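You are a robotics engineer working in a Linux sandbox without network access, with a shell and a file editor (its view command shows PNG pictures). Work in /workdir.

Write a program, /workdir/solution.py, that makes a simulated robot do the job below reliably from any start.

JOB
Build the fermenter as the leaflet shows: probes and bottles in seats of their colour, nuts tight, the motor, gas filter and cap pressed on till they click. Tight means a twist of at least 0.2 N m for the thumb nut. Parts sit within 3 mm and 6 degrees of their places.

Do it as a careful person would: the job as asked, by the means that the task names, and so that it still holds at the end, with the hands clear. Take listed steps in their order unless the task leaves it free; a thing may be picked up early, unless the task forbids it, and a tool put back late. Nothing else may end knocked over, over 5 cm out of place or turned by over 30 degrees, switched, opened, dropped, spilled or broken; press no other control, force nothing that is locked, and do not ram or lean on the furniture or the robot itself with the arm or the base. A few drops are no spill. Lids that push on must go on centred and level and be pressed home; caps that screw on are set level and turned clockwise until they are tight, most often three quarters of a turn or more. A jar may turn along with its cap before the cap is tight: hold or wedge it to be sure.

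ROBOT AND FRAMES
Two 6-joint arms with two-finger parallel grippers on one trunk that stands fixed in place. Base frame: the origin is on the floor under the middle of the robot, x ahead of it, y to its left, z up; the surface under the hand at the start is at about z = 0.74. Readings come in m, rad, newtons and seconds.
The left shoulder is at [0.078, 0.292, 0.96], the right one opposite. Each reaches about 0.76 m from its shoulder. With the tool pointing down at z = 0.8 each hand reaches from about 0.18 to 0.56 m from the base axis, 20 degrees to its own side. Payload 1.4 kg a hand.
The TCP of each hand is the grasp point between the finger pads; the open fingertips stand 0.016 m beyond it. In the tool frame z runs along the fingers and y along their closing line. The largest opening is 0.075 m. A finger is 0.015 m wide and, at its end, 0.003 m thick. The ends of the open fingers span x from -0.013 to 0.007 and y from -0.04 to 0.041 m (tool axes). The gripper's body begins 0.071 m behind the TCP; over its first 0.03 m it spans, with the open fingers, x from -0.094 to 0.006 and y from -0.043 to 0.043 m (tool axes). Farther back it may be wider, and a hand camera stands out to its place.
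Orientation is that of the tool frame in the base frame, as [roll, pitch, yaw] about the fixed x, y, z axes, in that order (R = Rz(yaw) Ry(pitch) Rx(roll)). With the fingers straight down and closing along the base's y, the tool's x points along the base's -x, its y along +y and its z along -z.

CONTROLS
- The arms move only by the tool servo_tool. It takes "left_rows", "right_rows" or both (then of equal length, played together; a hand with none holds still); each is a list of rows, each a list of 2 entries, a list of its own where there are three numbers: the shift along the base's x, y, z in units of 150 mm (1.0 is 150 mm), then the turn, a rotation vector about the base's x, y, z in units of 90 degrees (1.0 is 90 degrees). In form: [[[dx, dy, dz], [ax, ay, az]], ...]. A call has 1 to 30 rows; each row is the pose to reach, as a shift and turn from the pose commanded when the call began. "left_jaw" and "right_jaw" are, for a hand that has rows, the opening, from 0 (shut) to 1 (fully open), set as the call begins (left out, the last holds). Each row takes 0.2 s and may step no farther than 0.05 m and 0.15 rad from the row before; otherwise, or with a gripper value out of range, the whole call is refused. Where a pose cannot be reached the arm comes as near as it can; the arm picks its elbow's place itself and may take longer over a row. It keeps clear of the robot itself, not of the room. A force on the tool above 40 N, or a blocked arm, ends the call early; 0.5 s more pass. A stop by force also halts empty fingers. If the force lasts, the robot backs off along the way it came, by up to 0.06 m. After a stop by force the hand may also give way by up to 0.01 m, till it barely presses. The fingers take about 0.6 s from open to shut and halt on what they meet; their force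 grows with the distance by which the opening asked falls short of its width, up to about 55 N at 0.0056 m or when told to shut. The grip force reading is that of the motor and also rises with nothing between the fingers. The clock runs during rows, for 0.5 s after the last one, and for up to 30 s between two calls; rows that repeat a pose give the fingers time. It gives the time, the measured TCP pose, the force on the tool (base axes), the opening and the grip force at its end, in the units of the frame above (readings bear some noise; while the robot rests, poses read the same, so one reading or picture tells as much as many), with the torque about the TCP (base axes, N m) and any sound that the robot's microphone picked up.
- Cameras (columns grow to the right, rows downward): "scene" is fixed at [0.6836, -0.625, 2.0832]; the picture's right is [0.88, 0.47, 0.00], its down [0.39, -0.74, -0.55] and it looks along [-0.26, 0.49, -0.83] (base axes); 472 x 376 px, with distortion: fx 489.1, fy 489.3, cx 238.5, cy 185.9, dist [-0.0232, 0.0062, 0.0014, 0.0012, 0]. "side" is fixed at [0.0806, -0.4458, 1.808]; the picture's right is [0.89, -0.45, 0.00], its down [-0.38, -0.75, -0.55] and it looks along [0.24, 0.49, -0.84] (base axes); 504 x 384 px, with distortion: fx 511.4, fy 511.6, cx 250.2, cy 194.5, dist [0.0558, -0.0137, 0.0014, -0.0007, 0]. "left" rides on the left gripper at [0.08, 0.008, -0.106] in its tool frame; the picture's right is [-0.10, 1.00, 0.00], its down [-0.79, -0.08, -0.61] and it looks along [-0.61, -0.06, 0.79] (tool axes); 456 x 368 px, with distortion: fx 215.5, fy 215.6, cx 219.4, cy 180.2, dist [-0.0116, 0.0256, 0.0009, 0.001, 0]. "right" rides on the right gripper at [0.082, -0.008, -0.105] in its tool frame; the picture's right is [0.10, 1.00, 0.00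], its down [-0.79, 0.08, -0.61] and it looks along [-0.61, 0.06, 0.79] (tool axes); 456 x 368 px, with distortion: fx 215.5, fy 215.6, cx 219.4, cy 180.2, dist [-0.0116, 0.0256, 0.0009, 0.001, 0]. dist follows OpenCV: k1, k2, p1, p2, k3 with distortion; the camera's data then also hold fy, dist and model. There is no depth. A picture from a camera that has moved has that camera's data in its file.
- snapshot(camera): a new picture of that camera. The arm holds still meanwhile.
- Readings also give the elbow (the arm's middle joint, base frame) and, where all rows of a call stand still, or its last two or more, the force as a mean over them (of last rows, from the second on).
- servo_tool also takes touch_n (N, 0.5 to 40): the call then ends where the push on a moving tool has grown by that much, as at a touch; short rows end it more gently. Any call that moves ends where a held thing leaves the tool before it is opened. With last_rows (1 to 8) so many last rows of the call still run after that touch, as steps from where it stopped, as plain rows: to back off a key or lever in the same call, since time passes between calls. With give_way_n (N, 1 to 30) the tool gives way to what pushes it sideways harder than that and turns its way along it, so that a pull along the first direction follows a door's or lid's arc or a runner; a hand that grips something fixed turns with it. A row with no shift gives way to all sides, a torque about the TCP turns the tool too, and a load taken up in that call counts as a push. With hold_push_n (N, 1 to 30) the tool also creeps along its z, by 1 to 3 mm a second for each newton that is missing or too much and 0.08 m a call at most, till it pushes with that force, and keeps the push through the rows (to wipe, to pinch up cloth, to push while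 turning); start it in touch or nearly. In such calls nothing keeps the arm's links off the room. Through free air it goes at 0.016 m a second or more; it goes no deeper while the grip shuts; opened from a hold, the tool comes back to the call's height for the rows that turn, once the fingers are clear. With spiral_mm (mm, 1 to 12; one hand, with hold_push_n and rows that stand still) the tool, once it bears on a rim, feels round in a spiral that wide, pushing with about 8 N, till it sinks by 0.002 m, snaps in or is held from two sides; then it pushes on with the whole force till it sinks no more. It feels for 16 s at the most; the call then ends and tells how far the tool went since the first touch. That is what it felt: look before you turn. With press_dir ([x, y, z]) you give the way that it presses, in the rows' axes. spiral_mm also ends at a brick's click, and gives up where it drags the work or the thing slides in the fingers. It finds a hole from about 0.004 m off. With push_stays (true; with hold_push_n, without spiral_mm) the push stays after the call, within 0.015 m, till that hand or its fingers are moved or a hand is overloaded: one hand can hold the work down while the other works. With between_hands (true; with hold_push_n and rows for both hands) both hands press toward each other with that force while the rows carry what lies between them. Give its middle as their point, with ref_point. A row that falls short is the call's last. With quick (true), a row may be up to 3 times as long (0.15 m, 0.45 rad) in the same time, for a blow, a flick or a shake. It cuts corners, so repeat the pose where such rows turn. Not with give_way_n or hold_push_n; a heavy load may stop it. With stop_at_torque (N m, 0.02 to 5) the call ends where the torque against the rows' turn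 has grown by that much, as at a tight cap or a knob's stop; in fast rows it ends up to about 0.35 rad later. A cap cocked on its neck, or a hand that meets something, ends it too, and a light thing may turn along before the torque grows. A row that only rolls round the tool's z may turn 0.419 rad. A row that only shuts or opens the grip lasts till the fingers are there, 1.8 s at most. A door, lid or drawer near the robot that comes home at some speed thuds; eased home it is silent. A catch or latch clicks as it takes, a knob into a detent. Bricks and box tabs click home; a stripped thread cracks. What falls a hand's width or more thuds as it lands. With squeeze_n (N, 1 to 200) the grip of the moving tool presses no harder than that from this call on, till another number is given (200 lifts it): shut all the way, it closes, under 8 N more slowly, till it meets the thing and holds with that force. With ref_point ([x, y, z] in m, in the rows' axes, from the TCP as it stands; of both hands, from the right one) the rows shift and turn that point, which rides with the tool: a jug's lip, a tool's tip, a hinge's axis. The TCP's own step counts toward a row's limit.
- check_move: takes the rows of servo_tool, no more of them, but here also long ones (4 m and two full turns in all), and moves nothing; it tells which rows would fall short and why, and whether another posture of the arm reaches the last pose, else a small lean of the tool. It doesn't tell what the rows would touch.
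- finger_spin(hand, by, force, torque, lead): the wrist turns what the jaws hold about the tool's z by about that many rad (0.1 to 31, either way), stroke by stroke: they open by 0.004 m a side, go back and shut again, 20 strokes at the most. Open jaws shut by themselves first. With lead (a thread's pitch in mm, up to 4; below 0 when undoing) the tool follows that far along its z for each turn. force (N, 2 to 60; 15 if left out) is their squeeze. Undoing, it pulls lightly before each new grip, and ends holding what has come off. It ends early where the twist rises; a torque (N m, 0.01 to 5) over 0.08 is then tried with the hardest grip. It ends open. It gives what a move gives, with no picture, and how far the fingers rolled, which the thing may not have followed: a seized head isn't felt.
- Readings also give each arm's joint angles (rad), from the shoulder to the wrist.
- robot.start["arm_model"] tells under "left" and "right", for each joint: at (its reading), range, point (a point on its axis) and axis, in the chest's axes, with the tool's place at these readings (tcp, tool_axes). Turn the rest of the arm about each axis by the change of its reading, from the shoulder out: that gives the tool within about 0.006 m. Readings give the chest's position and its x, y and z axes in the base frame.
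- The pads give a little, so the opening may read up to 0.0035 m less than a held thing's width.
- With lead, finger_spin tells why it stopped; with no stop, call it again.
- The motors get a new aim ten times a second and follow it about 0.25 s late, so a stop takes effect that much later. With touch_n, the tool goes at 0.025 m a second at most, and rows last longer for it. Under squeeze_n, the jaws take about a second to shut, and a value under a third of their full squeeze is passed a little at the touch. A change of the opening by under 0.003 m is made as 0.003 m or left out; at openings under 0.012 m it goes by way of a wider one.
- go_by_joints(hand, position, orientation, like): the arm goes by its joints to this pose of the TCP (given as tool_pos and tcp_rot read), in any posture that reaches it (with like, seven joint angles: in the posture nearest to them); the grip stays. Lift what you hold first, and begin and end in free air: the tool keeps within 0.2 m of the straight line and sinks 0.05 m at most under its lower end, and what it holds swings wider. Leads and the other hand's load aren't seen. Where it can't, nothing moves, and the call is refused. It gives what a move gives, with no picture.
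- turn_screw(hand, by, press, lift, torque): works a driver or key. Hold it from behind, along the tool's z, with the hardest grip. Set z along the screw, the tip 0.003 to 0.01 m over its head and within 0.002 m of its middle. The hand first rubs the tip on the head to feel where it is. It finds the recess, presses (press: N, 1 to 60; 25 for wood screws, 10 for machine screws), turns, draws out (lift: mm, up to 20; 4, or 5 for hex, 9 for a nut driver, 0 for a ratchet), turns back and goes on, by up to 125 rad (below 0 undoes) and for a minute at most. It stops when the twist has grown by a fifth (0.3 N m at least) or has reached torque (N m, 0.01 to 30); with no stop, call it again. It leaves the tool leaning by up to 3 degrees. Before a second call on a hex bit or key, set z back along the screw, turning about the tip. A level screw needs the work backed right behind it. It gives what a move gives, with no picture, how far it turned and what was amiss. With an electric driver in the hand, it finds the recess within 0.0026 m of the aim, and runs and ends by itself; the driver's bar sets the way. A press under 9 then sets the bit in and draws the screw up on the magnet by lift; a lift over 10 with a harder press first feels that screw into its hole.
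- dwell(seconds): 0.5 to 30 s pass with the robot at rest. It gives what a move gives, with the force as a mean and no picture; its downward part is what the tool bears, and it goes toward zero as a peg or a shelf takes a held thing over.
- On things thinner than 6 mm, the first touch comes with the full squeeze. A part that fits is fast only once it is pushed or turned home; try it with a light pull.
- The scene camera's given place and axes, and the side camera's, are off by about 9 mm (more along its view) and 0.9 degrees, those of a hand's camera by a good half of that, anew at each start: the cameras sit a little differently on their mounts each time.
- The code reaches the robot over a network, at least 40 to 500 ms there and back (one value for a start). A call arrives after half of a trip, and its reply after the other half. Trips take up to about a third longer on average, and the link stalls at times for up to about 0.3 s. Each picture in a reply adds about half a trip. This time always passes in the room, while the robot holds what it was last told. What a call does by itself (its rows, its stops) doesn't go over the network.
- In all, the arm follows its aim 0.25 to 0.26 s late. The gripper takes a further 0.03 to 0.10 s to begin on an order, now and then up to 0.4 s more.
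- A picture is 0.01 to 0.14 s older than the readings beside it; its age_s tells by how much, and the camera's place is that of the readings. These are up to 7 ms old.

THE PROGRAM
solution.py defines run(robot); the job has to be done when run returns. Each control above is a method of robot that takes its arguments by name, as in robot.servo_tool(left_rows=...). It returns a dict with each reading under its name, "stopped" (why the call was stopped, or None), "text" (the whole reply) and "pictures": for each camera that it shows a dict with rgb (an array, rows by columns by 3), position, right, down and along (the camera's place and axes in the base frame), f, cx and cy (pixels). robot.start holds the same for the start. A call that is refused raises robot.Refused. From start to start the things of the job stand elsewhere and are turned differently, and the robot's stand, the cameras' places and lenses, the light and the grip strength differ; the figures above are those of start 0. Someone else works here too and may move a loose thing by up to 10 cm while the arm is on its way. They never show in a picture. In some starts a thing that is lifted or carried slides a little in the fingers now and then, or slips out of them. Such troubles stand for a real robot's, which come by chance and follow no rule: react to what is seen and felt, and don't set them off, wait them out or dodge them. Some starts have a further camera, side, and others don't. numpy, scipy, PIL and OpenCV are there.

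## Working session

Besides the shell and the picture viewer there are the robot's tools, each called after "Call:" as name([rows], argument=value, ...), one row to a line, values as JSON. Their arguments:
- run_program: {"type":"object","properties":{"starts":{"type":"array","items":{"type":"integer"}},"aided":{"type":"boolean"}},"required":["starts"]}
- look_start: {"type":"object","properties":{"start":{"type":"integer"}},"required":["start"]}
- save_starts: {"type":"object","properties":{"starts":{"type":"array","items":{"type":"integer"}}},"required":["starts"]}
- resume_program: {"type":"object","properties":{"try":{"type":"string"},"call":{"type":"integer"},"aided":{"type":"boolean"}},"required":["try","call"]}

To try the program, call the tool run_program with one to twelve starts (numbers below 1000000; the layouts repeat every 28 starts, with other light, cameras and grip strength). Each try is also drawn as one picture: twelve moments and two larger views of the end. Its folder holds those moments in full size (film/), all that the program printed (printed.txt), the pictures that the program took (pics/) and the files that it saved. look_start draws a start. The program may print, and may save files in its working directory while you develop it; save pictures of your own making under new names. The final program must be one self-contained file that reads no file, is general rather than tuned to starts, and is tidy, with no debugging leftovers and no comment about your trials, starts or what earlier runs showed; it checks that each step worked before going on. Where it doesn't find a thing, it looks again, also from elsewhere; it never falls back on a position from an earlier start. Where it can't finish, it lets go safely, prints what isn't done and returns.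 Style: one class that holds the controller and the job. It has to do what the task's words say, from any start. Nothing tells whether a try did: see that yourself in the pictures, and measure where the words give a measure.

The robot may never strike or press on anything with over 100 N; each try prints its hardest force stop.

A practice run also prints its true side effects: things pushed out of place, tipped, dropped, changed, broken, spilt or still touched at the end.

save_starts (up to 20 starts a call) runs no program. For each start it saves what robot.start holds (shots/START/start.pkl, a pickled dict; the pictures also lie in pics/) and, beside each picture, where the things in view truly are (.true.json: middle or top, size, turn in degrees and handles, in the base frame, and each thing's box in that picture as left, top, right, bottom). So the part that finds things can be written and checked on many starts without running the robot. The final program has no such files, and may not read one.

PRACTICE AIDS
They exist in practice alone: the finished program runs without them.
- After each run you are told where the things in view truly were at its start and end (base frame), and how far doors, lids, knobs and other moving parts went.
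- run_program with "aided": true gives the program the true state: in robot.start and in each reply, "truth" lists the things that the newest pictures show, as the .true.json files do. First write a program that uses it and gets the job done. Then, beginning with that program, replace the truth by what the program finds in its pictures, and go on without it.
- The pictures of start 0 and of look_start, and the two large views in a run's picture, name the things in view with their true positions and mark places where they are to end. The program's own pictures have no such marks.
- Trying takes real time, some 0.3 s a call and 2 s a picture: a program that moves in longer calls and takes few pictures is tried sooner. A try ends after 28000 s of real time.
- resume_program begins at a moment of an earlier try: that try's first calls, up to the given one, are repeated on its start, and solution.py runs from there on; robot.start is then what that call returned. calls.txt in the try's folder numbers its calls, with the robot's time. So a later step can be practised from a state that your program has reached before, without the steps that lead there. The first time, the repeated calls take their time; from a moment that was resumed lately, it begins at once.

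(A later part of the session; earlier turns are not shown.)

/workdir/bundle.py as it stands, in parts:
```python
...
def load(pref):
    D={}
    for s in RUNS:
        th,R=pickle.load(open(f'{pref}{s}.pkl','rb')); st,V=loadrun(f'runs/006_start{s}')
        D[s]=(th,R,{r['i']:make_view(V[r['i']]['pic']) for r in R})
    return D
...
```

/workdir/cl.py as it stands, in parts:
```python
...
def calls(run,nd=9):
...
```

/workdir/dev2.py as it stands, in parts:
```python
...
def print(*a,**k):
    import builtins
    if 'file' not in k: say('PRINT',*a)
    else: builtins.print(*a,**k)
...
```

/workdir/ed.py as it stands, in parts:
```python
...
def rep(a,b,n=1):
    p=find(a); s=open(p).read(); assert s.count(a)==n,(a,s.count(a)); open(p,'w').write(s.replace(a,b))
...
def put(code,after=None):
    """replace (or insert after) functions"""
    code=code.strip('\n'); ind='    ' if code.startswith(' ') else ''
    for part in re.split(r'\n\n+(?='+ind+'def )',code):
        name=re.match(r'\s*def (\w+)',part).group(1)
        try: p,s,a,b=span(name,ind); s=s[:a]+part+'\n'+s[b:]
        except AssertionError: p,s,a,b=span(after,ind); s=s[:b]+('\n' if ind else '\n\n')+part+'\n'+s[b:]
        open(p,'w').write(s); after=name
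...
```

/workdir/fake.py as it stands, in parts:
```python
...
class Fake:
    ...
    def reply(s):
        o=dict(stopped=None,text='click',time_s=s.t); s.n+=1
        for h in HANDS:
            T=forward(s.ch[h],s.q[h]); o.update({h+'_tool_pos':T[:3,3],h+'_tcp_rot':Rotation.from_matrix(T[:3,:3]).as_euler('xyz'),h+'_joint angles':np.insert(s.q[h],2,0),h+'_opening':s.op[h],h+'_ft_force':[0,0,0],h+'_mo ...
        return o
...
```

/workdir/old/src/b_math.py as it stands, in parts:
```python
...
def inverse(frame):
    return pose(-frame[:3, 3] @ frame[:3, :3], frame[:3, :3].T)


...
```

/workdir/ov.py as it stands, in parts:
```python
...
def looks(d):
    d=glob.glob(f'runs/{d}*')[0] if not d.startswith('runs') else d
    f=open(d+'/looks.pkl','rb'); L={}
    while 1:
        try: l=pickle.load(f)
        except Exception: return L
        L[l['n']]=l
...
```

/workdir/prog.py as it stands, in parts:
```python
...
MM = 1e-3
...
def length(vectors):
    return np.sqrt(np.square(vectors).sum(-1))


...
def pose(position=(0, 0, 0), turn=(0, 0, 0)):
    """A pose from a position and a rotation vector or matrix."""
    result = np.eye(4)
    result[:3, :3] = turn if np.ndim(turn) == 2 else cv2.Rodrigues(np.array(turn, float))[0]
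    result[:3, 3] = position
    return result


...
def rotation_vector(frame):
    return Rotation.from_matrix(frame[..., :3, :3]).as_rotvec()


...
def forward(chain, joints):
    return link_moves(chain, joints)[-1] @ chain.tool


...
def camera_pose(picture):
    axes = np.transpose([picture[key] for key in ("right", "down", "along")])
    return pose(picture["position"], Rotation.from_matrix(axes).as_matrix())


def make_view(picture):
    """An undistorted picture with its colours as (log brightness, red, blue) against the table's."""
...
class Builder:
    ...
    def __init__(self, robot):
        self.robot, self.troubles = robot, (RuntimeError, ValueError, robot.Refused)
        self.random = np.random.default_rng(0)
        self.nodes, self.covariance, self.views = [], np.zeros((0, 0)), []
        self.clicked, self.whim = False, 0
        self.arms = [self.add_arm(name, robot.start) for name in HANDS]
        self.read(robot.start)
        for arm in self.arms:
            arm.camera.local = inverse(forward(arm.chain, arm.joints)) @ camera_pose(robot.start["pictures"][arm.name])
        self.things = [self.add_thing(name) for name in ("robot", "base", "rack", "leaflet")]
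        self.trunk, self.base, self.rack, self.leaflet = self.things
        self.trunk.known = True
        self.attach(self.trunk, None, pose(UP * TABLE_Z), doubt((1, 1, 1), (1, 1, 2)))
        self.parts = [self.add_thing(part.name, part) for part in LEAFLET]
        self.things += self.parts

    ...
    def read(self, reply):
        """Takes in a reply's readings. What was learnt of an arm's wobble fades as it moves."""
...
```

```bash
cd /workdir && head -300 src/i_job.py
```

```text
    # ------------------------------------------------------------ planning

    def named(self, name):
        return next(thing for thing in self.things if thing.name == name)

    def home_berth(self, thing):
        part = thing.part
        return make_berth(self.named(part.parent), pose(part.seat), part.gates, part.clear, home=True)

    def final_frame(self, thing):
        return self.final_frame(self.named(thing.part.parent)) @ pose(thing.part.seat) if thing.part else frame_of(thing)

    def rack_berths(self, thing):
        taken = [other.local[1, 3] for other in self.parts if other.known and other.parent is self.rack]
        holes = [hole * MM for hole in ([WIDE_HOLE] if thing.name == "stirrer" else RACK_HOLES)]
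        gates = [(height, RACK_TOP * MM) for height, _ in thing.part.gates]
        return [make_berth(self.rack, pose((0, hole, RACK_TOP * MM - thing.part.hangs)), gates)
                for hole in holes if all(abs(hole - y) > 20 * MM for y in taken)]

    def table_berths(self, thing, reliefs, attitude=np.eye(4)):
        """Free places on the table: some between the arms and some near the thing."""
        seats = self.random.uniform((-0.2, -0.6, 0), (0.2, 0.55, 0), (1500, 3))
        spots, radius = apply(frame_of(self.base), seats), length(apply(attitude, thing.shape.skin)[:, :2]).max()
        rim = np.array([(*polar(radius * share, angle), 0) for share in (0.5, 1) for angle in range(0, 360, 30)])
        free = heights_at(reliefs[..., -1], spots[:, None] + rim).max(1) < TABLE_Z + MM
        free &= spots[:, 0] - radius > 0.2
        shared = np.max([length(spots - arm.chain.points[0]) for arm in self.arms], 0)
        berths = []
        for distance, count in ((shared, 10), (length(spots - frame_of(thing)[:3, 3]), 6)):
            for _ in range(count):
                if free.any():
                    seat = seats[np.where(free, distance, np.inf).argmin()]
                    free &= length(seats - seat) > 0.04
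                    berths.append(make_berth(self.base, pose(seat, UP * self.random.uniform(1.6, 4.7)) @ attitude))
        return berths

    def handling_costs(self, arm, frames, holds, rise, opening, reliefs):
        """The cost of holding a part at a pose and above it, for each hold and each of some poses."""
        tools = (frames @ holds[:, None]).reshape(-1, 4, 4)
        costs = np.where((tools[:, 2, 2] < 0.05) & (abs(tools[:, 2, 1]) < 0.45), 0, np.inf)
        for lift in (rise, 0, rise / 2):
            left = np.flatnonzero(np.isfinite(costs))
            if len(left):
                here = self.awkwardness(arm, lifted(tools[left], lift), opening, reliefs)
                costs[left] = np.maximum(costs[left], here)
        return costs.reshape(len(holds), -1)

    def berthing_costs(self, arm, thing, berth, holds, reliefs):
        part = thing.part
        spins, drop = SPINS[:1] if berth.home and part.keyed else SPINS, part.drop * berth.home
        return self.handling_costs(arm, raised(frame_of(berth), drop) @ hinge(UP, spins), holds, berth.rise - drop,
                                   part.width + part.release, reliefs)

    def rise_from_rest(self, thing):
        """How far a thing has to be lifted to come clear of where it rests."""
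        if thing.parent is self.rack:
            return thing.part.hangs + 12 * MM
        home = self.home_berth(thing)
        if home.parent.known and length(self.place_in(home, thing)[:2]) < 10 * MM:
            return home.rise
        return 30 * MM

    def takings(self, thing, frame, rise, reliefs, cramped=False):
        """For each arm and hold, the least cost of taking a thing at a pose, and the turn about it that does so.
        In a cramped place the fingers open less, and may come at a small thing aslant."""
        part = thing.part
        holds, drawbacks = grips(part, is_upright(frame))
        spins = np.arange(0, 360, 360 if part.keyed else 7.5 if cramped else 15)
        rolls = np.arange(-24, 25, 8) if cramped and thing.shape.reach < 30 * MM else [0]
        spins, rolls = np.transpose(list(itertools.product(spins, rolls)))
        turns = hinge(UP, spins * DEG) @ hinge((1, 0, 0), rolls * DEG, UP * part.pinch)
        opening = part.width + (min(part.spare, 9 * MM) if cramped else part.spare)
        costs = np.array([self.handling_costs(arm, frame @ turns, holds, rise, opening, reliefs) for arm in self.arms])
        costs += drawbacks[:, None] + np.square(rolls / 12) + 2 * cramped
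        costs += self.whim * (1 + np.cos(3 * spins * DEG + self.random.uniform(0, 2 * np.pi, (2, 1, 1))))
        return Record(holds=holds, costs=costs.min(2), turns=turns[costs.argmin(2)], opening=opening)

    def takings_from_rest(self, thing, reliefs):
        if any(arm.held is thing for arm in self.arms):
            costs = np.array([[0 if arm.held else np.inf] for arm in self.arms])
            return Record(holds=inverse(thing.local)[None], costs=costs, turns=costs, opening=None)
        place = thing, frame_of(thing), self.rise_from_rest(thing), reliefs
        roomy = self.takings(*place)
        if roomy.costs.min() < DETOUR_COST:
            return roomy
        return min(roomy, self.takings(*place, cramped=True), key=lambda takings: takings.costs.min())

    def best_move(self, thing, takings, berth, reliefs, *further):
        costs = takings.costs.copy()
        for (arm, cost), stop in itertools.product(zip(self.arms, costs), [berth, *further]):
            usable = np.isfinite(cost)
            if usable.any():
                cost[usable] += self.berthing_costs(arm, thing, stop, takings.holds[usable], reliefs).min(1)
        side, hold = np.unravel_index(costs.argmin(), costs.shape)
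        return Record(cost=costs.min(), arm=self.arms[side], hold=takings.holds[hold], turn=takings.turns[side, hold],
                      opening=takings.opening, berth=berth)

    def plan(self, thing):
        """The arm, the hold and the berth for a thing's next move: home, or where it can be taken anew."""
        part, reliefs, home = thing.part, self.reliefs(thing), self.home_berth(thing)
        takings, uprightness = self.takings_from_rest(thing, reliefs), frame_of(thing)[2, 2]
        best, least = self.best_move(thing, takings, home, reliefs), takings.costs.min() + DETOUR_COST + 2
        attitudes = [np.eye(4), *part.lies[:1], resting(thing.shape, -20)]
        for attitude in attitudes[:1 + (uprightness < 0.9) + (uprightness < -0.5)]:
            if best.cost <= least:
                break
            stands = is_upright(attitude)
            holds = grips(part, stands)[0]
            onward = np.array([self.berthing_costs(arm, thing, home, holds, reliefs).min(1) for arm in self.arms])
            if not stands:
                onward = np.minimum(onward, DETOUR_COST * np.where(holds[:, 2, 2] < -0.5, 3, 6))
            berths = self.rack_berths(thing) if part.hangs and stands else self.table_berths(thing, reliefs, attitude)
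            for berth in berths:
                if best.cost < least + onward.min():
                    break
                move = self.best_move(thing, takings, berth, reliefs)
                if move.cost < best.cost:
                    anew = self.takings(thing, frame_of(berth), berth.rise, reliefs)
                    move.cost += DETOUR_COST + (anew.costs + onward).min()
                    best = cheapest([best, move]) or best
        return best

    def plan_ahead(self, thing):
        """A move out of a place where the growing fermenter would keep the hands from a thing, if that pays."""
        later = self.reliefs(thing, self.parts[:self.parts.index(thing)])
        staying = self.takings_from_rest(thing, later).costs.min()
        if staying < 2 * DETOUR_COST:
            return None
        reliefs = self.reliefs(thing)
        takings = self.takings_from_rest(thing, reliefs)
        if not takings.costs.min() + DETOUR_COST < staying:
            return None
        moves = [self.best_move(thing, takings, berth, reliefs) for berth in self.table_berths(thing, reliefs)]
        for move in moves:
            move.cost += self.takings(thing, frame_of(move.berth), move.berth.rise, later).costs.min()
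        return cheapest(move for move in moves if move.cost < staying)

    def plan_fishing(self, nut):
        """A move that sets the tip of a probe into the bore of a nut, and the berth to which it then draws the nut."""
        reliefs, frame, ends = self.reliefs(nut), frame_of(nut), []
        for distance, angle in itertools.product((0.05, 0.08, 0.12, 0.17), range(0, 360, 20)):
            end = pose((*polar(distance, angle), 0)) @ frame
            if heights_at(reliefs[..., 4], np.linspace(frame, end, 20)[3:, :3, 3]).max() < TABLE_Z + MM:
                berth = make_berth(None, pose((*end[:2, 3], TABLE_Z + 6 * MM)))
                ends.append(Record(berth=berth, cost=self.takings(nut, end, RUNG, reliefs).costs.min() + 40 * distance))
        bore = make_berth(None, pose((*frame[:2, 3], TABLE_Z + 6 * MM)), [(0, TABLE_Z + nut.shape.height)])
        bore.parent, bore.local = nut, inverse(frame) @ bore.local
        moves = []
        for probe in (thing for thing in map(self.named, ("yellow probe", "black tube")) if thing.known):
            reliefs = self.reliefs(probe)
            takings = self.takings_from_rest(probe, reliefs)
            for end in sorted(ends, key=lambda end: end.cost)[:6]:
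                move = self.best_move(probe, takings, bore, reliefs, end.berth)
                moves.append(Record(probe=probe, move=move, end=end.berth, cost=move.cost + end.cost))
        return cheapest(moves)

    # ------------------------------------------------------------ taking and putting

    def take(self, thing, move):
        arm, part, rise = move.arm, thing.part, self.rise_from_rest(thing)

        def goal(lift=0.0):
            return lifted(frame_of(thing) @ move.turn @ move.hold, lift)

        def excess(tool):
            return apply(tool - goal(), PINCH)[2]

        def miss(tool):
            return apply(tool - goal(max(excess(tool), 0)), PINCH)[:2]

        over = apply(frame_of(thing), thing.shape.skin)[:, 2].max() - apply(goal(), PINCH)[2] + 14 * MM
        self.travel(arm, goal(over + 22 * MM), move.opening)
        self.look(arm)
        require(not thing.missed, "it is not where it was")
        if move.opening < part.width + 10 * MM:
            self.slide(arm, goal(over + 3 * MM))
            self.look(arm)
            self.steer(arm, miss, 0.7 * MM)
        self.slide(arm, goal(), 7 * MM)
        if abs(excess(frame_of(arm.tool))) > 1.8 * MM:
            self.dip(arm, PINCH, excess(frame_of(arm.tool)))
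        require(excess(frame_of(arm.tool)) < 6 * MM, "the fingers met something")
        self.steer(arm, miss, MM)
        if abs(excess(frame_of(arm.tool))) > 2.5 * MM:
            self.dip(arm, PINCH, excess(frame_of(arm.tool)))
        self.set_jaws(arm, 0, SQUEEZE)
        require(self.is_gripped(arm, thing) and arm.opening < part.width + 3 * MM, "the fingers missed it")
        slip = pose(-PINCH) @ inverse(frame_of(arm.tool)) @ goal() @ pose(PINCH)
        pinch = pose(PINCH + slip[:3, 3] * (1, 0, 1), rotation_vector(slip) * (0, 1, 0))
        local = pinch @ inverse(move.hold @ pose(PINCH))
        self.attach(thing, arm.tool, local, doubt(0.7, 25, move.hold @ pose(PINCH)))
        arm.held, thing.play = thing, doubt((3, 0.5, 3), (30, 90, 30), move.hold @ pose(PINCH))
        self.lift(arm, rise)

    def lift(self, arm, rise):
        """Lifts what was just gripped, out from under the trunk if need be, and eases it off where it catches."""
        outward = np.clip(0.18 - apply(frame_of(arm.held), arm.held.shape.skin)[:, 0].min(), 0, 0.06)
        clear = pose((outward, 0, rise)) @ frame_of(arm.tool)
        self.slide(arm, clear, 15 * MM, free=False)
        for aside in 2 * TRIALS[2:6]:
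            if clear[2, 3] - frame_of(arm.tool)[2, 3] > 14 * MM:
                self.slide(arm, pose((*aside, -4 * MM)) @ frame_of(arm.tool), free=False)
                self.slide(arm, pose((*aside, 0)) @ clear, 6 * MM, free=False)
        self.check_hold(arm)

    def is_gripped(self, arm, thing):
        return arm.opening > max(thing.part.width - 5 * MM, MM)

    def check_hold(self, arm):
        require(self.is_gripped(arm, arm.held), "it slipped out of the fingers")
        self.look(arm)

    def put(self, arm, berth):
        self.bring(arm, berth)
        self.thread(arm, berth, lambda: self.seat(arm, berth))
        self.let_go(arm, berth)

    def spin_costs(self, arm, berth):
        """The cost of each spin at which the held part can be set into a berth, with some allowance for its hold."""
        holds = np.array([raised(inverse(arm.held.local), lift) for lift in (0, 3 * MM)])
        costs = self.berthing_costs(arm, arm.held, berth, holds, self.reliefs()).min(0)
        require(np.isfinite(costs.min()), "it can't be put there as it is held")
        return costs

    def bring(self, arm, berth):
        berth.spin, self.clicked = SPINS[self.spin_costs(arm, berth).argmin()], False
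        self.travel(arm, self.tool_over(berth, arm.held, berth.rise))
        self.check_hold(arm)

    def thread(self, arm, berth, finish):
        """Takes the held part through the gates of a berth, the last one again and again till a finish succeeds."""
        for gate in berth.gates:
            entries = (self.enter(arm, berth, *gate, trial) for trial in range(len(TRIALS)))
            require(any(entered and (gate is not berth.gates[-1] or finish()) for entered in entries),
                    "it would not go in")
        require(berth.gates or finish(), "something is in the way")

    def tool_over(self, berth, thing, lift):
        return raised(frame_of(berth), lift) @ hinge(UP, berth.spin) @ inverse(thing.local)

    def place_in(self, berth, thing):
        return (frame_of(thing) - frame_of(berth))[:3, 3]

    def enter(self, arm, berth, height, entry, trial):
        """Tries to get the held part through a narrow place. The wrist aims it, a little aside in later trials.
        Then the shoulder alone dips it, since the other joints stick exactly where they are."""
        thing = arm.held
        keyed, spot = berth.home and thing.part.keyed, apply(thing.local, UP * height)

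        def miss(tool):
            place = inverse(frame_of(berth)) @ tool @ thing.local
            sweep = joint_rates(arm.chain, arm.joints, spot)[SHOULDER, :3]
            landing = apply(place, UP * height) - sweep * (place[2, 3] - entry) / sweep[2]
            return np.r_[landing[:2] - TRIALS[trial], [0.08 * rotation_vector(place)[2]] * keyed]

        def gap():
            return self.place_in(berth, thing)[2] - entry

        if not 0 < gap() < 25 * MM:
            self.slide(arm, self.tool_over(berth, thing, entry + 11 * MM), free=False)
        if gap() > 7 * MM:
            self.dip(arm, spot, gap() - 5 * MM)
        if trial % 3 < 2 - (trial > 2):
            self.steer(arm, miss, 1.2 * MM, WRIST[:2 + keyed])
            self.check_hold(arm)
        self.steer(arm, miss, thing.part.aim, WRIST[:2 + keyed])
        self.dip(arm, spot, gap() + 7 * MM)
        return gap() < -2.5 * MM

    def dip(self, arm, spot, depth):
        """Lowers a point of the tool by the shoulder alone."""
        change = -depth / joint_rates(arm.chain, arm.joints, spot)[SHOULDER, 2] * np.eye(6)[SHOULDER]
        shares = np.r_[np.linspace(0, 1, int(abs(depth) / (4 * MM)) + 2)[1:], 1, 1]
        self.play(arm, self.aims_for(arm, arm.joints, np.sign(change)) + np.outer(shares, change))

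    def seat(self, arm, berth):
        """Takes the held part all the way down. Returns whether it got there, and clicked if it should."""
        thing, part = arm.held, arm.held.part
        drop, loose, clicks = (part.drop, part.loose, part.clicks) if berth.home else (0, False, False)
        self.slide(arm, self.tool_over(berth, thing, drop or 5 * MM * loose), 8 * MM, free=False)
        if loose:
            self.check_hold(arm)
            self.steer(arm, lambda tool: (tool @ thing.local - frame_of(berth))[:2, 3], 0.7 * MM)
            if drop:
                return self.place_in(berth, thing)[2] < drop + 10 * MM
            self.slide(arm, raised(frame_of(arm.tool), -self.place_in(berth, thing)[2]), 2 * MM, free=False)
        self.press(arm, FIRM_PUSH if clicks else LIGHT_PUSH if berth.gates else 1.5)
        return self.clicked if clicks else self.place_in(berth, thing)[2] < (2.5 if berth.gates else 8) * MM

    def press(self, arm, force):
        """Pushes the held part straight down, harder each time, up to a force or a click. The soft arm has to
        be aimed so far beyond the part that the robot may take it for blocked, which does no harm."""
        for push in np.linspace(0, force, int(force / 9) + 2)[1:]:
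            if not self.clicked:
                ways = np.linalg.solve(joint_rates(arm.chain, arm.joints, PINCH).T, (0, 0, -1, 0, 0, 0))
                aim = self.aims_for(arm, arm.joints, np.clip(ways, -1, 1), push)
                with contextlib.suppress(RuntimeError):
                    self.play(arm, [*np.linspace(arm.aim, aim, 4)[1:], aim])
        self.play(arm, [arm.joints])
```

```bash
cd /workdir && tail -n +301 src/i_job.py
```

```text
    def let_go(self, arm, berth):
        thing, part = arm.held, arm.held.part
        fall = self.place_in(berth, thing)[2] if berth.home and part.drop else 0
        local = inverse(frame_of(berth.parent)) @ raised(frame_of(thing), -fall)
        if not berth.gates:
            local = pose((*local[:2, 3], berth.local[2, 3]), berth.local[:3, :3]) @ hinge(UP, berth.spin)
        self.set_jaws(arm, arm.opening + part.release)
        arm.held, thing.placed = None, berth.home
        thing.play = doubt(3, (30, 30, 30 * part.keyed), pose(UP * part.pinch))
        self.attach(thing, berth.parent, local, thing.play / 4)
        if berth.parent.part:
            self.covariance[berth.parent.slot, berth.parent.slot] += doubt((0.5, 0.5, 0.1), 1)
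        self.slide(arm, raised(frame_of(arm.tool), thing.shape.height - part.pinch + 35 * MM), free=False)
        self.look(arm)
        if not berth.home and (thing.missed or local[2, 2] < -0.1):
            self.lose(thing)

    def stow(self, arm):
        """Puts what a hand holds away, in the rack or on the table."""
        thing, reliefs = arm.held, self.reliefs()
        takings = self.takings_from_rest(thing, reliefs)
        upright = self.rack_berths(thing) if thing.part.hangs else self.table_berths(thing, reliefs)
        for berths in [upright] + [self.table_berths(thing, reliefs, attitude) for attitude in thing.part.lies]:
            move = cheapest(self.best_move(thing, takings, berth, reliefs) for berth in berths)
            if move:
                return self.put(arm, move.berth)
        raise RuntimeError(f"there is no place for the {thing.name}")

    # ------------------------------------------------------------ the nuts

    def fish(self, nut):
        """Draws a nut that no hand can get at into the open, with the tip of a probe in its bore."""
        fishing = self.plan_fishing(nut)
        require(fishing, "no hand can get at it")
        probe, arm, bore, end = fishing.probe, fishing.move.arm, fishing.move.berth, fishing.end
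        self.take(probe, fishing.move)
        self.bring(arm, bore)
        self.thread(arm, bore, lambda: True)
        self.dip(arm, probe.local[:3, 3], self.place_in(bore, probe)[2])
        end.spin = SPINS[(self.spin_costs(arm, end) + 8 * abs(wrap(SPINS - bore.spin))).argmin()]
        self.slide(arm, self.tool_over(end, probe, 0), 6 * MM, free=False)
        drawn = pose((*self.place_in(bore, probe)[:2], 0)) @ frame_of(nut)
        self.attach(nut, self.base, inverse(frame_of(self.base)) @ drawn, doubt((3, 3, 0.3), 1))
        self.slide(arm, raised(frame_of(arm.tool), bore.rise), free=False)
        self.check_hold(arm)
        self.stow(arm)
        self.lose(nut)

    def plan_stroke(self, nut):
        """The arm, the hold and a long clockwise run of spins by which a nut can be turned."""
        holds, drawbacks = grips(nut.part, True)
        reliefs, strokes, counts = self.reliefs(nut), [], np.arange(1, 13)
        for arm in self.arms:
            for hold, drawback, costs in zip(holds, drawbacks,
                                             self.berthing_costs(arm, nut, self.home_berth(nut), holds, reliefs)):
                for first, spin in enumerate(SPINS):
                    cost = np.maximum.accumulate(np.roll(costs, -first))[counts] + drawback / 2 + 60 / counts
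                    sweep = SPINS[counts[cost.argmin()]]
                    strokes.append(Record(cost=cost.min() + arm.parked, arm=arm, hold=hold, middle=spin + sweep / 2,
                                          sweep=sweep))
        require(cheapest(strokes), "no arm can turn it")
        return cheapest(strokes)

    def turn(self, arm, tools, opening=None, **options):
        """Sets the fingers, if an opening is given, then sweeps quickly through some tool poses."""
        path = self.joints_for(arm, tools)
        aims = self.aims_for(arm, path, np.clip(np.gradient(path, axis=0) / 0.0008, -1, 1))
        pause = [self.aims_for(arm, arm.joints)] * (0 if opening is None else 2)
        self.play(arm, [*pause, *aims, aims[-1], aims[-1]], opening, quick=True, **options)

    def screw(self, nut, turns, pace, squeeze):
        """Turns a nut clockwise stroke by stroke, feeling its twist after each angle of pace. Returns whether it
        became tight: the twist, of which the wrist's friction makes up to 0.1 N m, is high or stays fairly high."""
        stroke, berth = self.plan_stroke(nut), self.home_berth(nut)
        arm, opening = stroke.arm, nut.part.width + 12 * MM
        strokes = int(np.ceil(2 * np.pi * turns / stroke.sweep))
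        first, last = stroke.middle + np.pi * turns / strokes * np.array([1, -1])

        def tools(start, end):
            spins = np.linspace(start, end, int(abs(end - start) / 0.36) + 2)
            return raised(frame_of(berth), self.place_in(berth, nut)[2]) @ hinge(UP, spins) @ stroke.hold

        self.travel(arm, raised(tools(first, last)[0], 30 * MM), opening)
        self.look(arm)
        self.slide(arm, tools(first, last)[0], 7 * MM)
        spin, twists, tight = first, [0], False
        while strokes and not tight:
            if spin == last:
                self.turn(arm, tools(last, first), opening, squeeze_n=200)
                spin = first
            end = spin - pace if spin - last > 1.4 * pace else last
            self.turn(arm, tools(spin, end), 0 if spin == first else None, squeeze_n=squeeze)
            nut.local = raised(nut.local, THREAD_PITCH * (end - spin) / (2 * np.pi))
            twists.append(arm.moment[2])
            tight = twists[-1] > TIGHT_TWIST or sum(twist > SLIPPING_TWIST for twist in twists[-8:]) > 5
            spin, strokes = end, strokes - (end == last)
            pace = 0.18 if twists[-1] > 0.16 and pace < 1 else pace
        self.set_jaws(arm, opening)
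        self.slide(arm, raised(frame_of(arm.tool), 30 * MM), free=False)
        self.covariance[nut.slot, nut.slot] += doubt((0.3, 0.3, 2), 5)
        self.look(arm)
        return tight

    def run_down(self, nut):
        """Runs a nut down till it nearly meets the head, which one tight nut alone would tip."""
        for _ in range(4):
            gap = self.place_in(self.home_berth(nut), nut)[2] + THREAD_LENGTH
            if gap < 2 * MM:
                return
            self.screw(nut, min(gap, THREAD_LENGTH) / THREAD_PITCH - 0.35, np.inf, 15)
        raise RuntimeError("it does not run down its thread")

    def tighten(self, nuts):
        """Tightens the nuts in turn, and once more since each eases the others."""
        for pace, nut in itertools.product((0.45, 0.18), nuts):
            require(self.screw(nut, 3, pace, SQUEEZE), "it does not get tight")

    # ------------------------------------------------------------ the job

    def lose(self, thing):
        self.attach(thing, self.base, inverse(frame_of(self.base)) @ frame_of(thing), 0)
        thing.known = False

    def recover(self, thing):
        """Gets the hands clear after a mishap and sees whether a thing is still held, still in its place, or lost."""
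        for arm in self.arms:
            if arm.held and not self.is_gripped(arm, arm.held):
                self.lose(arm.held)
                arm.held = None
            if not arm.parked and not arm.held:
                self.withdraw(arm, thing)
            if not arm.parked:
                self.look(arm)
                if thing.known and not thing.seen and not thing.placed and not arm.held:
                    self.lose(thing)
            if arm.held and arm.held is not thing:
                self.stow(arm)

    def withdraw(self, arm, thing=None):
        """Opens a hand a little and lifts it off a thing."""
        self.set_jaws(arm, min(arm.opening + 5 * MM, FULL_OPENING))
        rungs = self.ladder(arm, frame_of(arm.tool), arm.opening, self.reliefs(thing))[0]
        self.glide(arm, rungs[:3], 20 * MM, free=False)

    def persist(self, thing, action):
        """Does something to a thing. Whenever it goes wrong, starts over from what the cameras show, a little
        differently each time."""
        for attempt in range(ATTEMPTS):
            self.whim = max(attempt - 1, 0) / 2
            try:
                if attempt:
                    self.recover(thing)
                return action(thing)
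            except self.troubles as trouble:
                print(f"{thing.name}: {trouble}")
        raise RuntimeError(f"gave up on the {thing.name}")

    def carry(self, thing, move):
        if not move.arm.held:
            self.take(thing, move)
        self.put(move.arm, move.berth)

    def set_aside(self, thing):
        if not thing.known:
            self.search(thing)
        move = self.plan_ahead(thing)
        if move:
            self.carry(thing, move)
        for arm in self.arms:
            if arm.held:
                self.stow(arm)

    def sits_home(self, thing):
        place = inverse(frame_of(self.home_berth(thing))) @ frame_of(thing)
        return length(apply(place - np.eye(4), thing.shape.centre)) < 4.5 * MM and place[2, 2] > np.cos(5 * DEG)

    def check_seat(self, thing):
        """Sees whether a part that was felt to go home still sits there now that the fingers are off it."""
        view = None
        for _ in range(3):
            if not thing.seen:
                view = self.inspect(thing, view)
        thing.placed = self.sits_home(thing) and not thing.missed
        if thing.missed:
            self.lose(thing)

    def bring_home(self, thing):
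        for _ in range(6):
            if not thing.known:
                self.search(thing)
                thing.placed = self.sits_home(thing) and not thing.part.clicks
            if thing.placed:
                return
            move = self.plan(thing)
            if np.isfinite(move.cost):
                self.carry(thing, move)
            else:
                require(thing.name == "nut" and abs(frame_of(thing)[2, 2]) > 0.9, "no arm can bring it to its place")
                self.fish(thing)
            if thing.placed and not thing.part.clicks and not thing.part.drop:
                self.check_seat(thing)
        require(thing.placed, "it does not sit in its place")

    def fit(self, thing):
        self.bring_home(thing)
        if thing.name == "nut":
            self.run_down(thing)
            nuts = [other for other in self.parts if other.name == "nut"]
            if thing is nuts[-1]:
                self.tighten(nuts)
        thing.done = True

    def prepare(self):
        for arm in self.arms:
            tool = frame_of(arm.tool)
            if tool[2, 3] < 0.98:
                self.slide(arm, raised(tool, 0.99 - tool[2, 3]), 25 * MM)
        for arm in self.arms:
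            self.calibrate(arm)
        self.locate(self.rack)
        self.locate(self.leaflet)
        self.survey(self.things, frame_of(self.base)[:3, 3], (0.33, 0.62), 20)

    def assemble(self):
        for thing in self.parts:
            if thing.name in ("vessel", "head") and not thing.done:
                for other in self.parts[self.parts.index(thing) + 1:]:
                    if other.known and other.parent is self.base:
                        self.persist(other, self.set_aside)
            self.persist(thing, self.fit)

    def retire(self):
        """Puts down whatever is still held and takes both hands clear."""
        for arm in sorted(self.arms, key=lambda arm: not arm.held):
            for _ in range(3):
                with contextlib.suppress(*self.troubles):
                    if arm.held and self.is_gripped(arm, arm.held):
                        self.stow(arm)
            with contextlib.suppress(*self.troubles):
                if arm.held:
                    self.lose(arm.held)
                    arm.held = None
                if not arm.parked:
                    self.withdraw(arm)
                    self.park(arm)

    def build(self):
        try:
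            self.prepare()
            self.assemble()
        except self.troubles as trouble:
            print(f"Stopped: {trouble}")
        self.retire()
        undone = [thing.name for thing in self.parts if not thing.done]
        print("Not done: " + ", ".join(undone) if undone else "The fermenter is built.")


def run(robot):
    Builder(robot).build()
```

```bash
cd /workdir && cat runs/020_start2/calls.txt | head; ls runs/020_start2; ls runs | head -30; python - <<'E'
import pickle,glob
for f in sorted(glob.glob('runs/00*/*.pkl'))[:12]: print(f)
E
```

```text
1 1.1 s go_by_joints
2 4.6 s servo_tool
3 5.6 s go_by_joints
4 8.4 s servo_tool
5 8.7 s snapshot
calls.pkl
calls.txt
film
film.png
log.txt
looks.pkl
pics
printed.txt
solution.py
003_start0
004_start27
005_start20
005_start27
006_start20
006_start27
006_start35
007_start27
008_start27
009_start27
010_start20
010_start27
011_start27
012_start27
013_start11
013_start15
013_start18
013_start27
013_start7
013_start8
014_start27
014_start3
015_start27
015_start3
016_start27
017_start27
018_start10
018_start14
018_start5
019_start0
runs/003_start0/log.pkl
runs/004_start27/log.pkl
runs/005_start20/log.pkl
runs/005_start27/log.pkl
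runs/006_start20/log.pkl
runs/006_start27/log.pkl
runs/006_start35/log.pkl
runs/008_start27/log.pkl
runs/009_start27/log.pkl
```

```bash
cd /workdir && diff <(sed -n '/def look/,/return view/p' old/src_ctx5/f_state.py) <(sed -n '/def look/,/return view/p' src/f_state.py); cat ed.py; cat sm.py; cat mk.sh
```

```text
3c3,5
<         view = make_view(self.robot.snapshot(camera=arm.name)["pictures"][arm.name])
---
>         reply = self.robot.snapshot(camera=arm.name)
>         self.read(reply)
>         view = make_view(reply["pictures"][arm.name])
import re,glob
def find(key):
    r=[p for p in sorted(glob.glob('/workdir/src/*.py')) if key in open(p).read()]
    assert len(r)==1,(key,r); return r[0]
def rep(a,b,n=1):
    p=find(a); s=open(p).read(); assert s.count(a)==n,(a,s.count(a)); open(p,'w').write(s.replace(a,b))
def span(name,ind):
    key=f'\n{ind}def {name}('; p=find(key); s=open(p).read(); a=s.index(key)+1
    m=re.search(r'\n\n+'+(' {0,4}' if ind else '')+r'\S',s[a:]); b=a+m.start()+1 if m else len(s)
    return p,s,a,b
def put(code,after=None):
    """replace (or insert after) functions"""
    code=code.strip('\n'); ind='    ' if code.startswith(' ') else ''
    for part in re.split(r'\n\n+(?='+ind+'def )',code):
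        name=re.match(r'\s*def (\w+)',part).group(1)
        try: p,s,a,b=span(name,ind); s=s[:a]+part+'\n'+s[b:]
        except AssertionError: p,s,a,b=span(after,ind); s=s[:b]+('\n' if ind else '\n\n')+part+'\n'+s[b:]
        open(p,'w').write(s); after=name
def cut(name,ind='    '):
    p,s,a,b=span(name,ind); open(p,'w').write(s[:a].rstrip('\n')+'\n'+s[b:])
import sys,glob,re,itertools
for d in sorted(glob.glob(f'/workdir/runs/{sys.argv[1]}_start*'),key=lambda d:int(d.split('start')[-1])):
    out=[]; last=''
    for l in open(d+'/log.txt'):
        m=re.match(r'\[(\d+) p\d+ (\d+)s c(\d+)\] +(.*)',l)
        if not m:
            if re.match(r'\w*(Error|Exception)',l): out.append(('EXC '+l.strip()[:70],''))
            continue
        c,t,cpu,x=m.groups()
        if x.startswith('==== '): last=x[5:]
        if x.startswith('PRINT'): out.append((x[6:].replace('the ','')[:60],c))
        if x.startswith(('REFUSED','TIME OUT')): out.append((x[:90],c))
        if x.startswith('REPLY') and 'snap' not in x and 'left the tool' not in x and 'stops so' not in x and 'blocked' not in x and 'out of reach' not in x: out.append((x[6:70],c))
    print(d.split('start')[-1],f'[{last} {t}s cpu{cpu}]','; '.join(f'{g[0][1]}:{k}'+(f' x{len(g)}' if len(g)>1 else '') for k,g in ((k,list(g)) for k,g in itertools.groupby(out,lambda o:o[0])))[:int(sys.argv[2]) if len(sys.argv)>2 else 600])
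cd /workdir; cat src/*.py > prog.py
if [ "$1" = dev ]; then (echo 'import os; os.environ["OPENBLAS_NUM_THREADS"]="1"'; cat prog.py dev.py dev2.py cfg.py) > solution.py; else cp prog.py solution.py; fi
python -c "import solution"
```

```bash
cd /workdir && python - <<'E'
import pickle
L=pickle.load(open('runs/006_start27/log.pkl','rb'))
print(type(L), len(L))
for e in L:
    s=str({k:(v if k!='pictures' else '..') for k,v in e.items()} if isinstance(e,dict) else [ (x if not isinstance(x,dict) else list(x.keys())) for x in e])
    if 'snap' in s: print(s[:1200]); break
E
cat tools.py | head -40
```

```text
<class 'tuple'> 2
[('move', {'stopped': None, 'text': "time_s: 0.9\nleft_tool_pos: [0.2492, 0.1134, 1.0179]\nleft_tcp_rot: [3.138, 0.003, 3.131]\nleft_ft_force: [-0.7, -0.8, -1.0]\nleft_mean force: [0.27, -0.11, 0.21]\nleft_moment: [0.0, -0.01, 0.03]\nleft_opening: 0.075\nleft_finger_force: 0.1\nleft_joint angles: [0.679, 0.11, 0.0, 1.559, 1.473, 1.576, 0.668]\nleft_elbow: [0.098, 0.2692, 1.222]\nright_tool_pos: [0.2538, -0.4774, 1.0159]\nright_tcp_rot: [-3.137, 0.0, 3.133]\nright_ft_force: [-0.1, 0.5, 0.1]\nright_mean force: [-0.1, -0.03, -0.14]\nright_moment: [0.0, -0.01, -0.04]\nright_opening: 0.075\nright_finger_force: 0.1\nright_joint angles: [-0.641, 0.099, 0.0, 1.578, 1.461, 1.574, -0.632]\nright_elbow: [0.097, -0.328, 1.2229]\nleft joints allow a turn about the tool's z of: [2.967, -1.396]\nchest position: [0.0001, -0.0001, 0.9601]\nchest axes: [[1.0, 0.0, 0.0], [0.0, 1.0, 0.0], [0.0, 0.0, 1.0]]", 'time_s': 0.9, 'left_tool_pos': [0.2492, 0.1134, 1.0179], 'left_tcp_rot': [3.138, 0.003, 3.131], 'left_ft_force': [-0.7, -0.8, -1.0], 'left_mean force': [0.27, -0.11, 0.21], 'left_moment': [0.0, -0.01, 0.03], 'left_opening': 0.075, 'left_finger_force': 0.1, 'left_joint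 angles': [0.679, 0.11, 0.0, 1
import cv2, numpy as np, pickle, json, glob, os, sys
def up(img,s=2,interp=cv2.INTER_CUBIC): return cv2.resize(img,None,fx=s,fy=s,interpolation=interp)
def grid(imgs,cols):
    h=max(i.shape[0] for i in imgs); w=max(i.shape[1] for i in imgs)
    rows=(len(imgs)+cols-1)//cols
    G=np.zeros((rows*h,cols*w,3),np.uint8)
    for k,i in enumerate(imgs):
        G[(k//cols)*h:(k//cols)*h+i.shape[0],(k%cols)*w:(k%cols)*w+i.shape[1]]=i
    return G
def loadrun(d):
    st,log=pickle.load(open(f'{d}/log.pkl','rb')); out=[]; last=st
    for t,o,c in log:
        if 'left_tool_pos' in o: last=o
        for cam,p in o['pictures'].items():
            out.append(dict(tag=t,cam=cam,pic=p,read=last,truth=o.get('truth'),cmd=c))
    return st,out
def label(im,t):
    im=np.ascontiguousarray(im); cv2.putText(im,str(t),(3,14),cv2.FONT_HERSHEY_SIMPLEX,0.5,(0,255,255),1,cv2.LINE_AA); return im
```

```bash
cd /workdir && python - <<'E'
import pickle
st,L=pickle.load(open('runs/006_start27/log.pkl','rb'))
for t,o,c in L:
    if o['pictures']: print(t,[k for k in o], o['text'][:600]); break
E
```

```text
fermenter head ['stopped', 'text', 'taken', 'truth', 'pictures'] taken
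```

```bash
cd /workdir && python - <<'E'
from ed import *
rep('''        reply = self.robot.snapshot(camera=arm.name)
        self.read(reply)
        view = make_view(reply["pictures"][arm.name])
''','''        view = make_view(self.robot.snapshot(camera=arm.name)["pictures"][arm.name])
''')
E
./mk.sh; cat off.py; python - <<'E'
import pickle,glob,numpy as np
from prog import *
def recs(f):
    f=open(f,'rb')
    while 1:
        try: yield pickle.load(f)
        except EOFError: return
import sys,types
sys.modules['solution']=sys.modules['prog']
for d in sorted(glob.glob('runs/019_*')):
    C={c[0]:c for c in recs(d+'/calls.pkl')}; ref={}; out=[]
    for l in recs(d+'/looks.pkl'):
        k=max(c for c in C if c<l['call']); r=C[k][3]; a=l['arm']
        T=pose(r[a+'_tool_pos'],Rotation.from_euler('xyz',r[a+'_tcp_rot']).as_matrix())
        X=inverse(T)@camera_pose(l['pic']); ref.setdefault(a,X); E=X@inverse(ref[a])
        out.append((length(E[:3,3])*1e3,length(rotation_vector(E))*1e3,l['call']))
    o=np.array(out); print(d,np.percentile(o[:,:2],[50,90,100],axis=0).round(2).ravel(),o[o[:,0]>.6][:,2])
E
```

```text
from ov import *
from lay import truth
import time
np.set_printoptions(precision=1,suppress=True,linewidth=200)
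def builder(run,upto,lo=0):
    L=looks(run); st=int(run.split('start')[-1])%28
    b=Builder(Record(Refused=KeyError,start=pickle.load(open(f'shots/{st}/start.pkl','rb'))))
    last=L[max(L)]; b.base.local=last['things'][1][1]; b.base.known=True; b.trunk.local=last['things'][0][1].copy(); b.trunk.local[2,3]=TABLE_Z
    for n,l in L.items():
        if lo<n<=upto and l['things'][1][2]:
            v=mkview(l); v.camera=b.base.local@inverse(l['things'][1][1])@v.camera; v.n=n; b.keep(v)
    return b,L
def show(b,L,v,s,**k):
    l=dict(L[v.n]); l['tool']=v.camera@v.tool; l['camera']=v.camera; l['things']=[(t.name,frame_of(t),t.known) for t in b.things]; return draw(l,s,**k)
runs/019_start0 [0.45 2.17 2.49 5.5  3.93 8.06] [  7.  16.  18.  20.  22.  24.  26.  51.  77. 116. 129. 149. 208. 256.
 258. 262. 264. 268. 276. 308. 486. 492. 494. 498. 513. 548. 554. 556.
 562. 570. 602. 633. 635. 642. 644. 647. 657. 720. 725. 731. 744. 768.
 776. 778. 784. 787. 792. 794. 800. 802. 807. 810. 815. 817. 822. 824.]
runs/019_start1 [0.41 1.85 0.76 3.11 1.66 4.9 ] [ 11.  19.  22.  34.  75. 111. 200. 229. 283. 289. 292. 295. 304. 517.
 525. 595. 609. 615. 670. 698. 750. 795. 849. 905.]
runs/019_start11 [0.53 1.61 0.86 2.52 2.66 6.25] [  9.  11.  42.  47.  56.  84.  88.  94. 101. 118. 122. 137. 142. 150.
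 152. 174. 176. 180. 260. 292. 297. 305. 310. 320. 323. 421. 449. 454.
 498. 515. 527. 533. 535. 613. 623. 653. 658. 674. 697. 709. 712. 720.
 746. 769. 773. 781. 796. 799. 814. 818. 835. 843. 864. 874. 878. 888.
 896. 900. 905. 907. 913. 919. 921. 923. 925. 930. 939. 941. 952.]
runs/019_start12 [0.46 1.44 0.69 2.18 2.93 7.35] [ 10.  31.  43.  45.  58.  68.  92. 184. 235. 266. 271. 289. 318. 513.
 519. 551. 555. 582. 650. 662. 688. 696. 710. 764. 855. 878. 904. 935.]
runs/019_start13 [0.51 1.69 0.8  2.95 3.44 8.13] [ 16.  18.  22.  25.  52.  65.  73.  76.  82. 104. 107. 112. 119. 171.
 174. 183. 212. 224. 237. 272. 277. 296. 300. 325. 427. 471. 482. 485.
 493. 501. 520. 523. 534. 565. 584. 589. 591. 595. 612. 620. 624. 663.
 667. 669. 689. 719. 733. 738. 743. 808. 817.]
runs/019_start15 [0.68 1.54 1.   2.72 1.26 5.97] [  9.  11.  17.  19.  21.  23.  25.  27.  32.  39.  84. 124. 134. 138.
 149. 153. 156. 159. 172. 176. 201. 205. 212. 215. 219. 226. 230. 251.
 254. 257. 259. 262. 264. 266. 268. 271. 273. 276. 279. 282. 284. 287.
 289. 292. 294.]
runs/019_start16 [0.33 1.82 0.56 3.17 3.44 5.58] [ 21.  23.  81.  94. 309.]
runs/019_start3 [0.53 1.51 0.81 2.39 1.37 3.72] [  9.  11.  21.  25.  28.  30.  32.  34.  37.  83. 101. 106. 142. 144.
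 164. 167. 174. 220. 226. 232. 236. 250. 275. 278. 287. 299. 397. 432.
 495. 505. 529. 534. 551. 553. 557. 564. 651. 674. 706. 709. 717. 721.
 736. 745. 765. 779. 784. 788.]
runs/019_start4 [0.47 1.32 0.8  2.19 1.93 4.26] [ 20.  22.  61.  69.  74.  84. 120. 135. 139. 150. 218. 265. 270. 278.
 281. 292. 319. 384. 454. 491. 513. 534. 546. 550. 564. 570. 572. 585.
 595. 617. 619. 628. 712. 714. 726. 738. 744. 752. 754. 761. 764. 769.
 783.]
runs/019_start6 [ 0.66  1.9   1.15  3.19 24.53 44.21] [  9.  17.  19.  21.  23.  35.  42.  44.  46.  75.  99. 109. 157. 159.
 214. 216. 220. 222. 225. 234. 266. 271. 276. 278. 282. 292. 295. 318.
 449. 454. 457. 461. 466. 476. 479. 484. 486. 489. 498. 501. 506. 507.
 521. 530. 533. 541. 544. 550. 552. 556. 564. 568. 573. 597. 599. 601.
 612. 617. 624. 627. 639. 642. 647. 649. 668. 673. 676. 682. 711. 717.
 719. 726. 729. 734. 736. 742. 744. 750. 759. 761. 768.]
runs/019_start8 [0.5  1.82 0.84 2.82 1.73 3.6 ] [ 17.  21.  23.  39.  59.  66.  76.  80. 112. 118. 136. 160. 181. 231.
 236. 239. 243. 250. 286. 289. 298. 303. 306. 310. 313. 320. 324. 327.
 335. 339.]
runs/019_start9 [0.47 1.33 0.85 2.13 2.56 5.03] [  9.  17.  19.  21.  26.  39.  43.  82. 120. 145. 149. 163. 199. 208.
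 212. 219. 224. 229. 232. 234. 237. 252. 258.]
```

```bash
cd /workdir && cat > rc.py <<'E'
import pickle,glob,numpy as np,sys
import prog
from prog import *
sys.modules['solution']=prog
np.set_printoptions(precision=2,suppress=True,linewidth=200)
def recs(f):
    f=open(f,'rb')
    while 1:
        try: yield pickle.load(f)
        except (EOFError,pickle.UnpicklingError): return
E
python - <<'E'
from rc import *
for d in sorted(glob.glob('runs/019_*'))[:12]:
    C={c[0]:c for c in recs(d+'/calls.pkl')}; out={}
    for l in recs(d+'/looks.pkl'):
        k=max(c for c in C if c<l['call']); r=C[k][3]; a=l['arm']
        T=pose(r[a+'_tool_pos'],Rotation.from_euler('xyz',r[a+'_tcp_rot']).as_matrix())
        X=inverse(T)@camera_pose(l['pic']); out.setdefault(a,[]).append((X,l['call']))
    for a,o in out.items():
        E=np.array([np.r_[(X@inverse(o[0][0]))[:3,3],rotation_vector(X@inverse(o[0][0]))] for X,_ in o])*1e3; E-=np.median(E,0)
        big=[(c,e.round(1).tolist()) for e,(X,c) in zip(E,o) if length(e[:3])>1.3]
        print(d[9:],a[0],1.48*np.median(abs(E),0),[(c,e[:3]) for c,e in big][:4],len(big))
print(l['pic']['position'],l['pic']['right'])
E
```

```text
start0 l [0.23 0.22 0.15 0.78 0.81 0.75] [] 0
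start0 r [0.28 0.23 0.24 0.74 0.86 0.72] [(14, [-2.0, 0.9, -1.0]), (647, [1.6, 0.6, 0.7])] 2
start1 l [0.22 0.16 0.18 1.03 0.7  0.68] [] 0
start1 r [0.2  0.25 0.18 0.94 0.78 0.46] [] 0
start11 l [0.24 0.27 0.22 0.93 0.65 0.54] [] 0
start11 r [0.35 0.28 0.19 0.8  0.83 0.77] [(835, [-2.1, -0.9, -1.0])] 1
start12 l [0.32 0.2  0.17 0.97 1.26 0.72] [(266, [0.6, -1.0, -1.2]), (662, [1.1, 0.1, 0.7])] 2
start12 r [0.26 0.16 0.16 0.71 0.78 0.47] [(688, [-2.7, -0.8, -0.8])] 1
start13 l [0.25 0.21 0.17 0.88 1.3  0.7 ] [(76, [-1.6, 0.6, -0.8])] 1
start13 r [0.2  0.3  0.23 1.14 0.8  0.7 ] [(471, [-2.9, 0.2, -1.8])] 1
start15 l [0.22 0.23 0.18 0.65 0.66 0.64] [] 0
start15 r [0.25 0.2  0.22 0.82 0.81 0.53] [(201, [-0.2, 1.2, -1.4]), (230, [-0.7, -0.4, -1.1])] 2
start16 l [0.27 0.2  0.18 0.9  1.04 0.51] [(81, [-0.1, -0.9, 3.3])] 1
start16 r [0.14 0.31 0.18 0.49 0.63 0.88] [] 0
start3 l [0.28 0.19 0.16 0.62 0.75 0.78] [] 0
start3 r [0.22 0.34 0.17 0.76 0.78 0.64] [] 0
start4 l [0.2  0.2  0.16 0.94 0.71 0.62] [(61, [0.6, -0.0, 1.7])] 1
start4 r [0.33 0.23 0.24 0.79 0.88 0.7 ] [] 0
start6 l [0.17 0.12 0.16 1.29 1.1  0.63] [] 0
start6 r [0.27 0.29 0.23 0.94 0.77 0.69] [(506, [-3.6, 2.1, -9.7]), (507, [-7.9, 4.7, -23.0])] 2
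start8 l [0.2  0.14 0.18 0.6  1.13 0.77] [] 0
start8 r [0.34 0.32 0.19 0.91 0.81 0.5 ] [(310, [0.2, 1.3, -0.0])] 1
start9 l [0.2  0.24 0.19 0.53 0.73 0.67] [(149, [2.0, -0.4, 1.3])] 1
start9 r [0.23 0.16 0.13 0.68 0.7  0.65] [] 0
[ 0.2  -0.07  0.92] [-0.94  0.33  0.02]
```

```bash
cd /workdir && python - <<'E'
from ed import *
rep('''            arm.camera.local = inverse(forward(arm.chain, arm.joints)) @ camera_pose(robot.start["pictures"][arm.name])
''','''            arm.mount = inverse(forward(arm.chain, arm.joints)) @ camera_pose(robot.start["pictures"][arm.name])
            arm.camera.local = arm.mount
''')
put('''
    def still_picture(self, arm):
        """A picture from a hand's camera, taken anew if the arm has moved since the last readings."""
        for _ in range(3):
            picture = self.robot.snapshot(camera=arm.name)["pictures"][arm.name]
            if length((camera_pose(picture) - forward(arm.chain, arm.joints) @ arm.mount)[:3, 3]) < 1.4 * MM:
                break
            self.read(self.robot.dwell(seconds=0.5))
        return picture
''','observe')
rep('make_view(self.robot.snapshot(camera=arm.name)["pictures"][arm.name])','make_view(self.still_picture(arm))')
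E
sed -i 's/^STOP=19/STOP=1/' cfg.py; ./mk.sh dev
```

```text
(no output)
```

Call:
run_program(starts=[2], aided=true)

```text
start 2: the program ran to its end; ended at 232 s after 86 calls; force stops 0; side effects: none; picture: runs/021_start2/film.png
truly, at the start (base frame, m): culture vessel middle [0.487, 0.347, 0.792], turned 0.0 degrees; baffle cage middle [0.62, 0.384, 0.784], turned -89.0 degrees; sealing ring middle [0.324, 0.268, 0.748], turned -91.0 degrees; fermenter head middle [0.43, 0.539, 0.755], turned -99.0 degrees; stirrer middle [0.608, -0.188, 0.812], turned 63.0 degrees; blue acidity probe middle [0.531, -0.288, 0.83], turned -90.0 degrees; yellow temperature probe middle [0.531, -0.198, 0.83], turned -90.0 degrees; black sampling tube middle [0.531, -0.378, 0.823], turned -90.0 degrees; green gas tube middle [0.531, -0.243, 0.827], turned -90.0 degrees; red condenser middle [0.531, -0.333, 0.886], turned -90.0 degrees; acid bottle middle [0.291, -0.305, 0.778], turned 18.0 degrees; alkali bottle middle [0.323, -0.151, 0.778], turned -174.0 degrees; inoculum vial middle [0.453, -0.158, 0.772], turned 44.0 degrees; thumb nut middle [0.358, -0.338, 0.749], turned 178.0 degrees; thumb nut middle [0.605, -0.327, 0.749], turned -30.0 degrees; thumb nut middle [0.275, -0.018, 0.749], turned -116.0 degrees
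truly, at the end (base frame, m): culture vessel middle [0.431, 0.049, 0.807], turned -64.0 degrees; baffle cage middle [0.62, 0.384, 0.784], turned -89.0 degrees; sealing ring middle [0.324, 0.268, 0.748], turned -91.0 degrees; fermenter head middle [0.43, 0.539, 0.755], turned -99.0 degrees; stirrer middle [0.608, -0.188, 0.812], turned 63.0 degrees; blue acidity probe middle [0.531, -0.288, 0.83], turned -90.0 degrees; yellow temperature probe middle [0.531, -0.198, 0.83], turned -90.0 degrees; black sampling tube middle [0.531, -0.378, 0.823], turned -90.0 degrees; green gas tube middle [0.531, -0.243, 0.827], turned -90.0 degrees; red condenser middle [0.531, -0.333, 0.886], turned -90.0 degrees; acid bottle middle [0.291, -0.305, 0.778], turned 18.0 degrees; alkali bottle middle [0.323, -0.151, 0.778], turned -174.0 degrees; inoculum vial middle [0.453, -0.158, 0.772], turned 44.0 degrees; thumb nut middle [0.358, -0.338, 0.749], turned 178.0 degrees; thumb nut middle [0.605, -0.327, 0.749], turned -30.0 degrees; thumb nut middle [0.275, -0.018, 0.749], turned -116.0 degrees
```

```bash
cd /workdir && python sm.py 021; grep -c dwell runs/021_start2/calls.txt; sed -i 's/^STOP=1;/STOP=19;/' cfg.py; ./mk.sh dev; head -1 cfg.py; nproc; free -g | head -2
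```

```text
2 [STEP 1 cage 232s cpu36] 
0
STOP=19; TMAX=2500
2
               total        used        free      shared  buff/cache   available
Mem:               3           0           3           0           0           3
```

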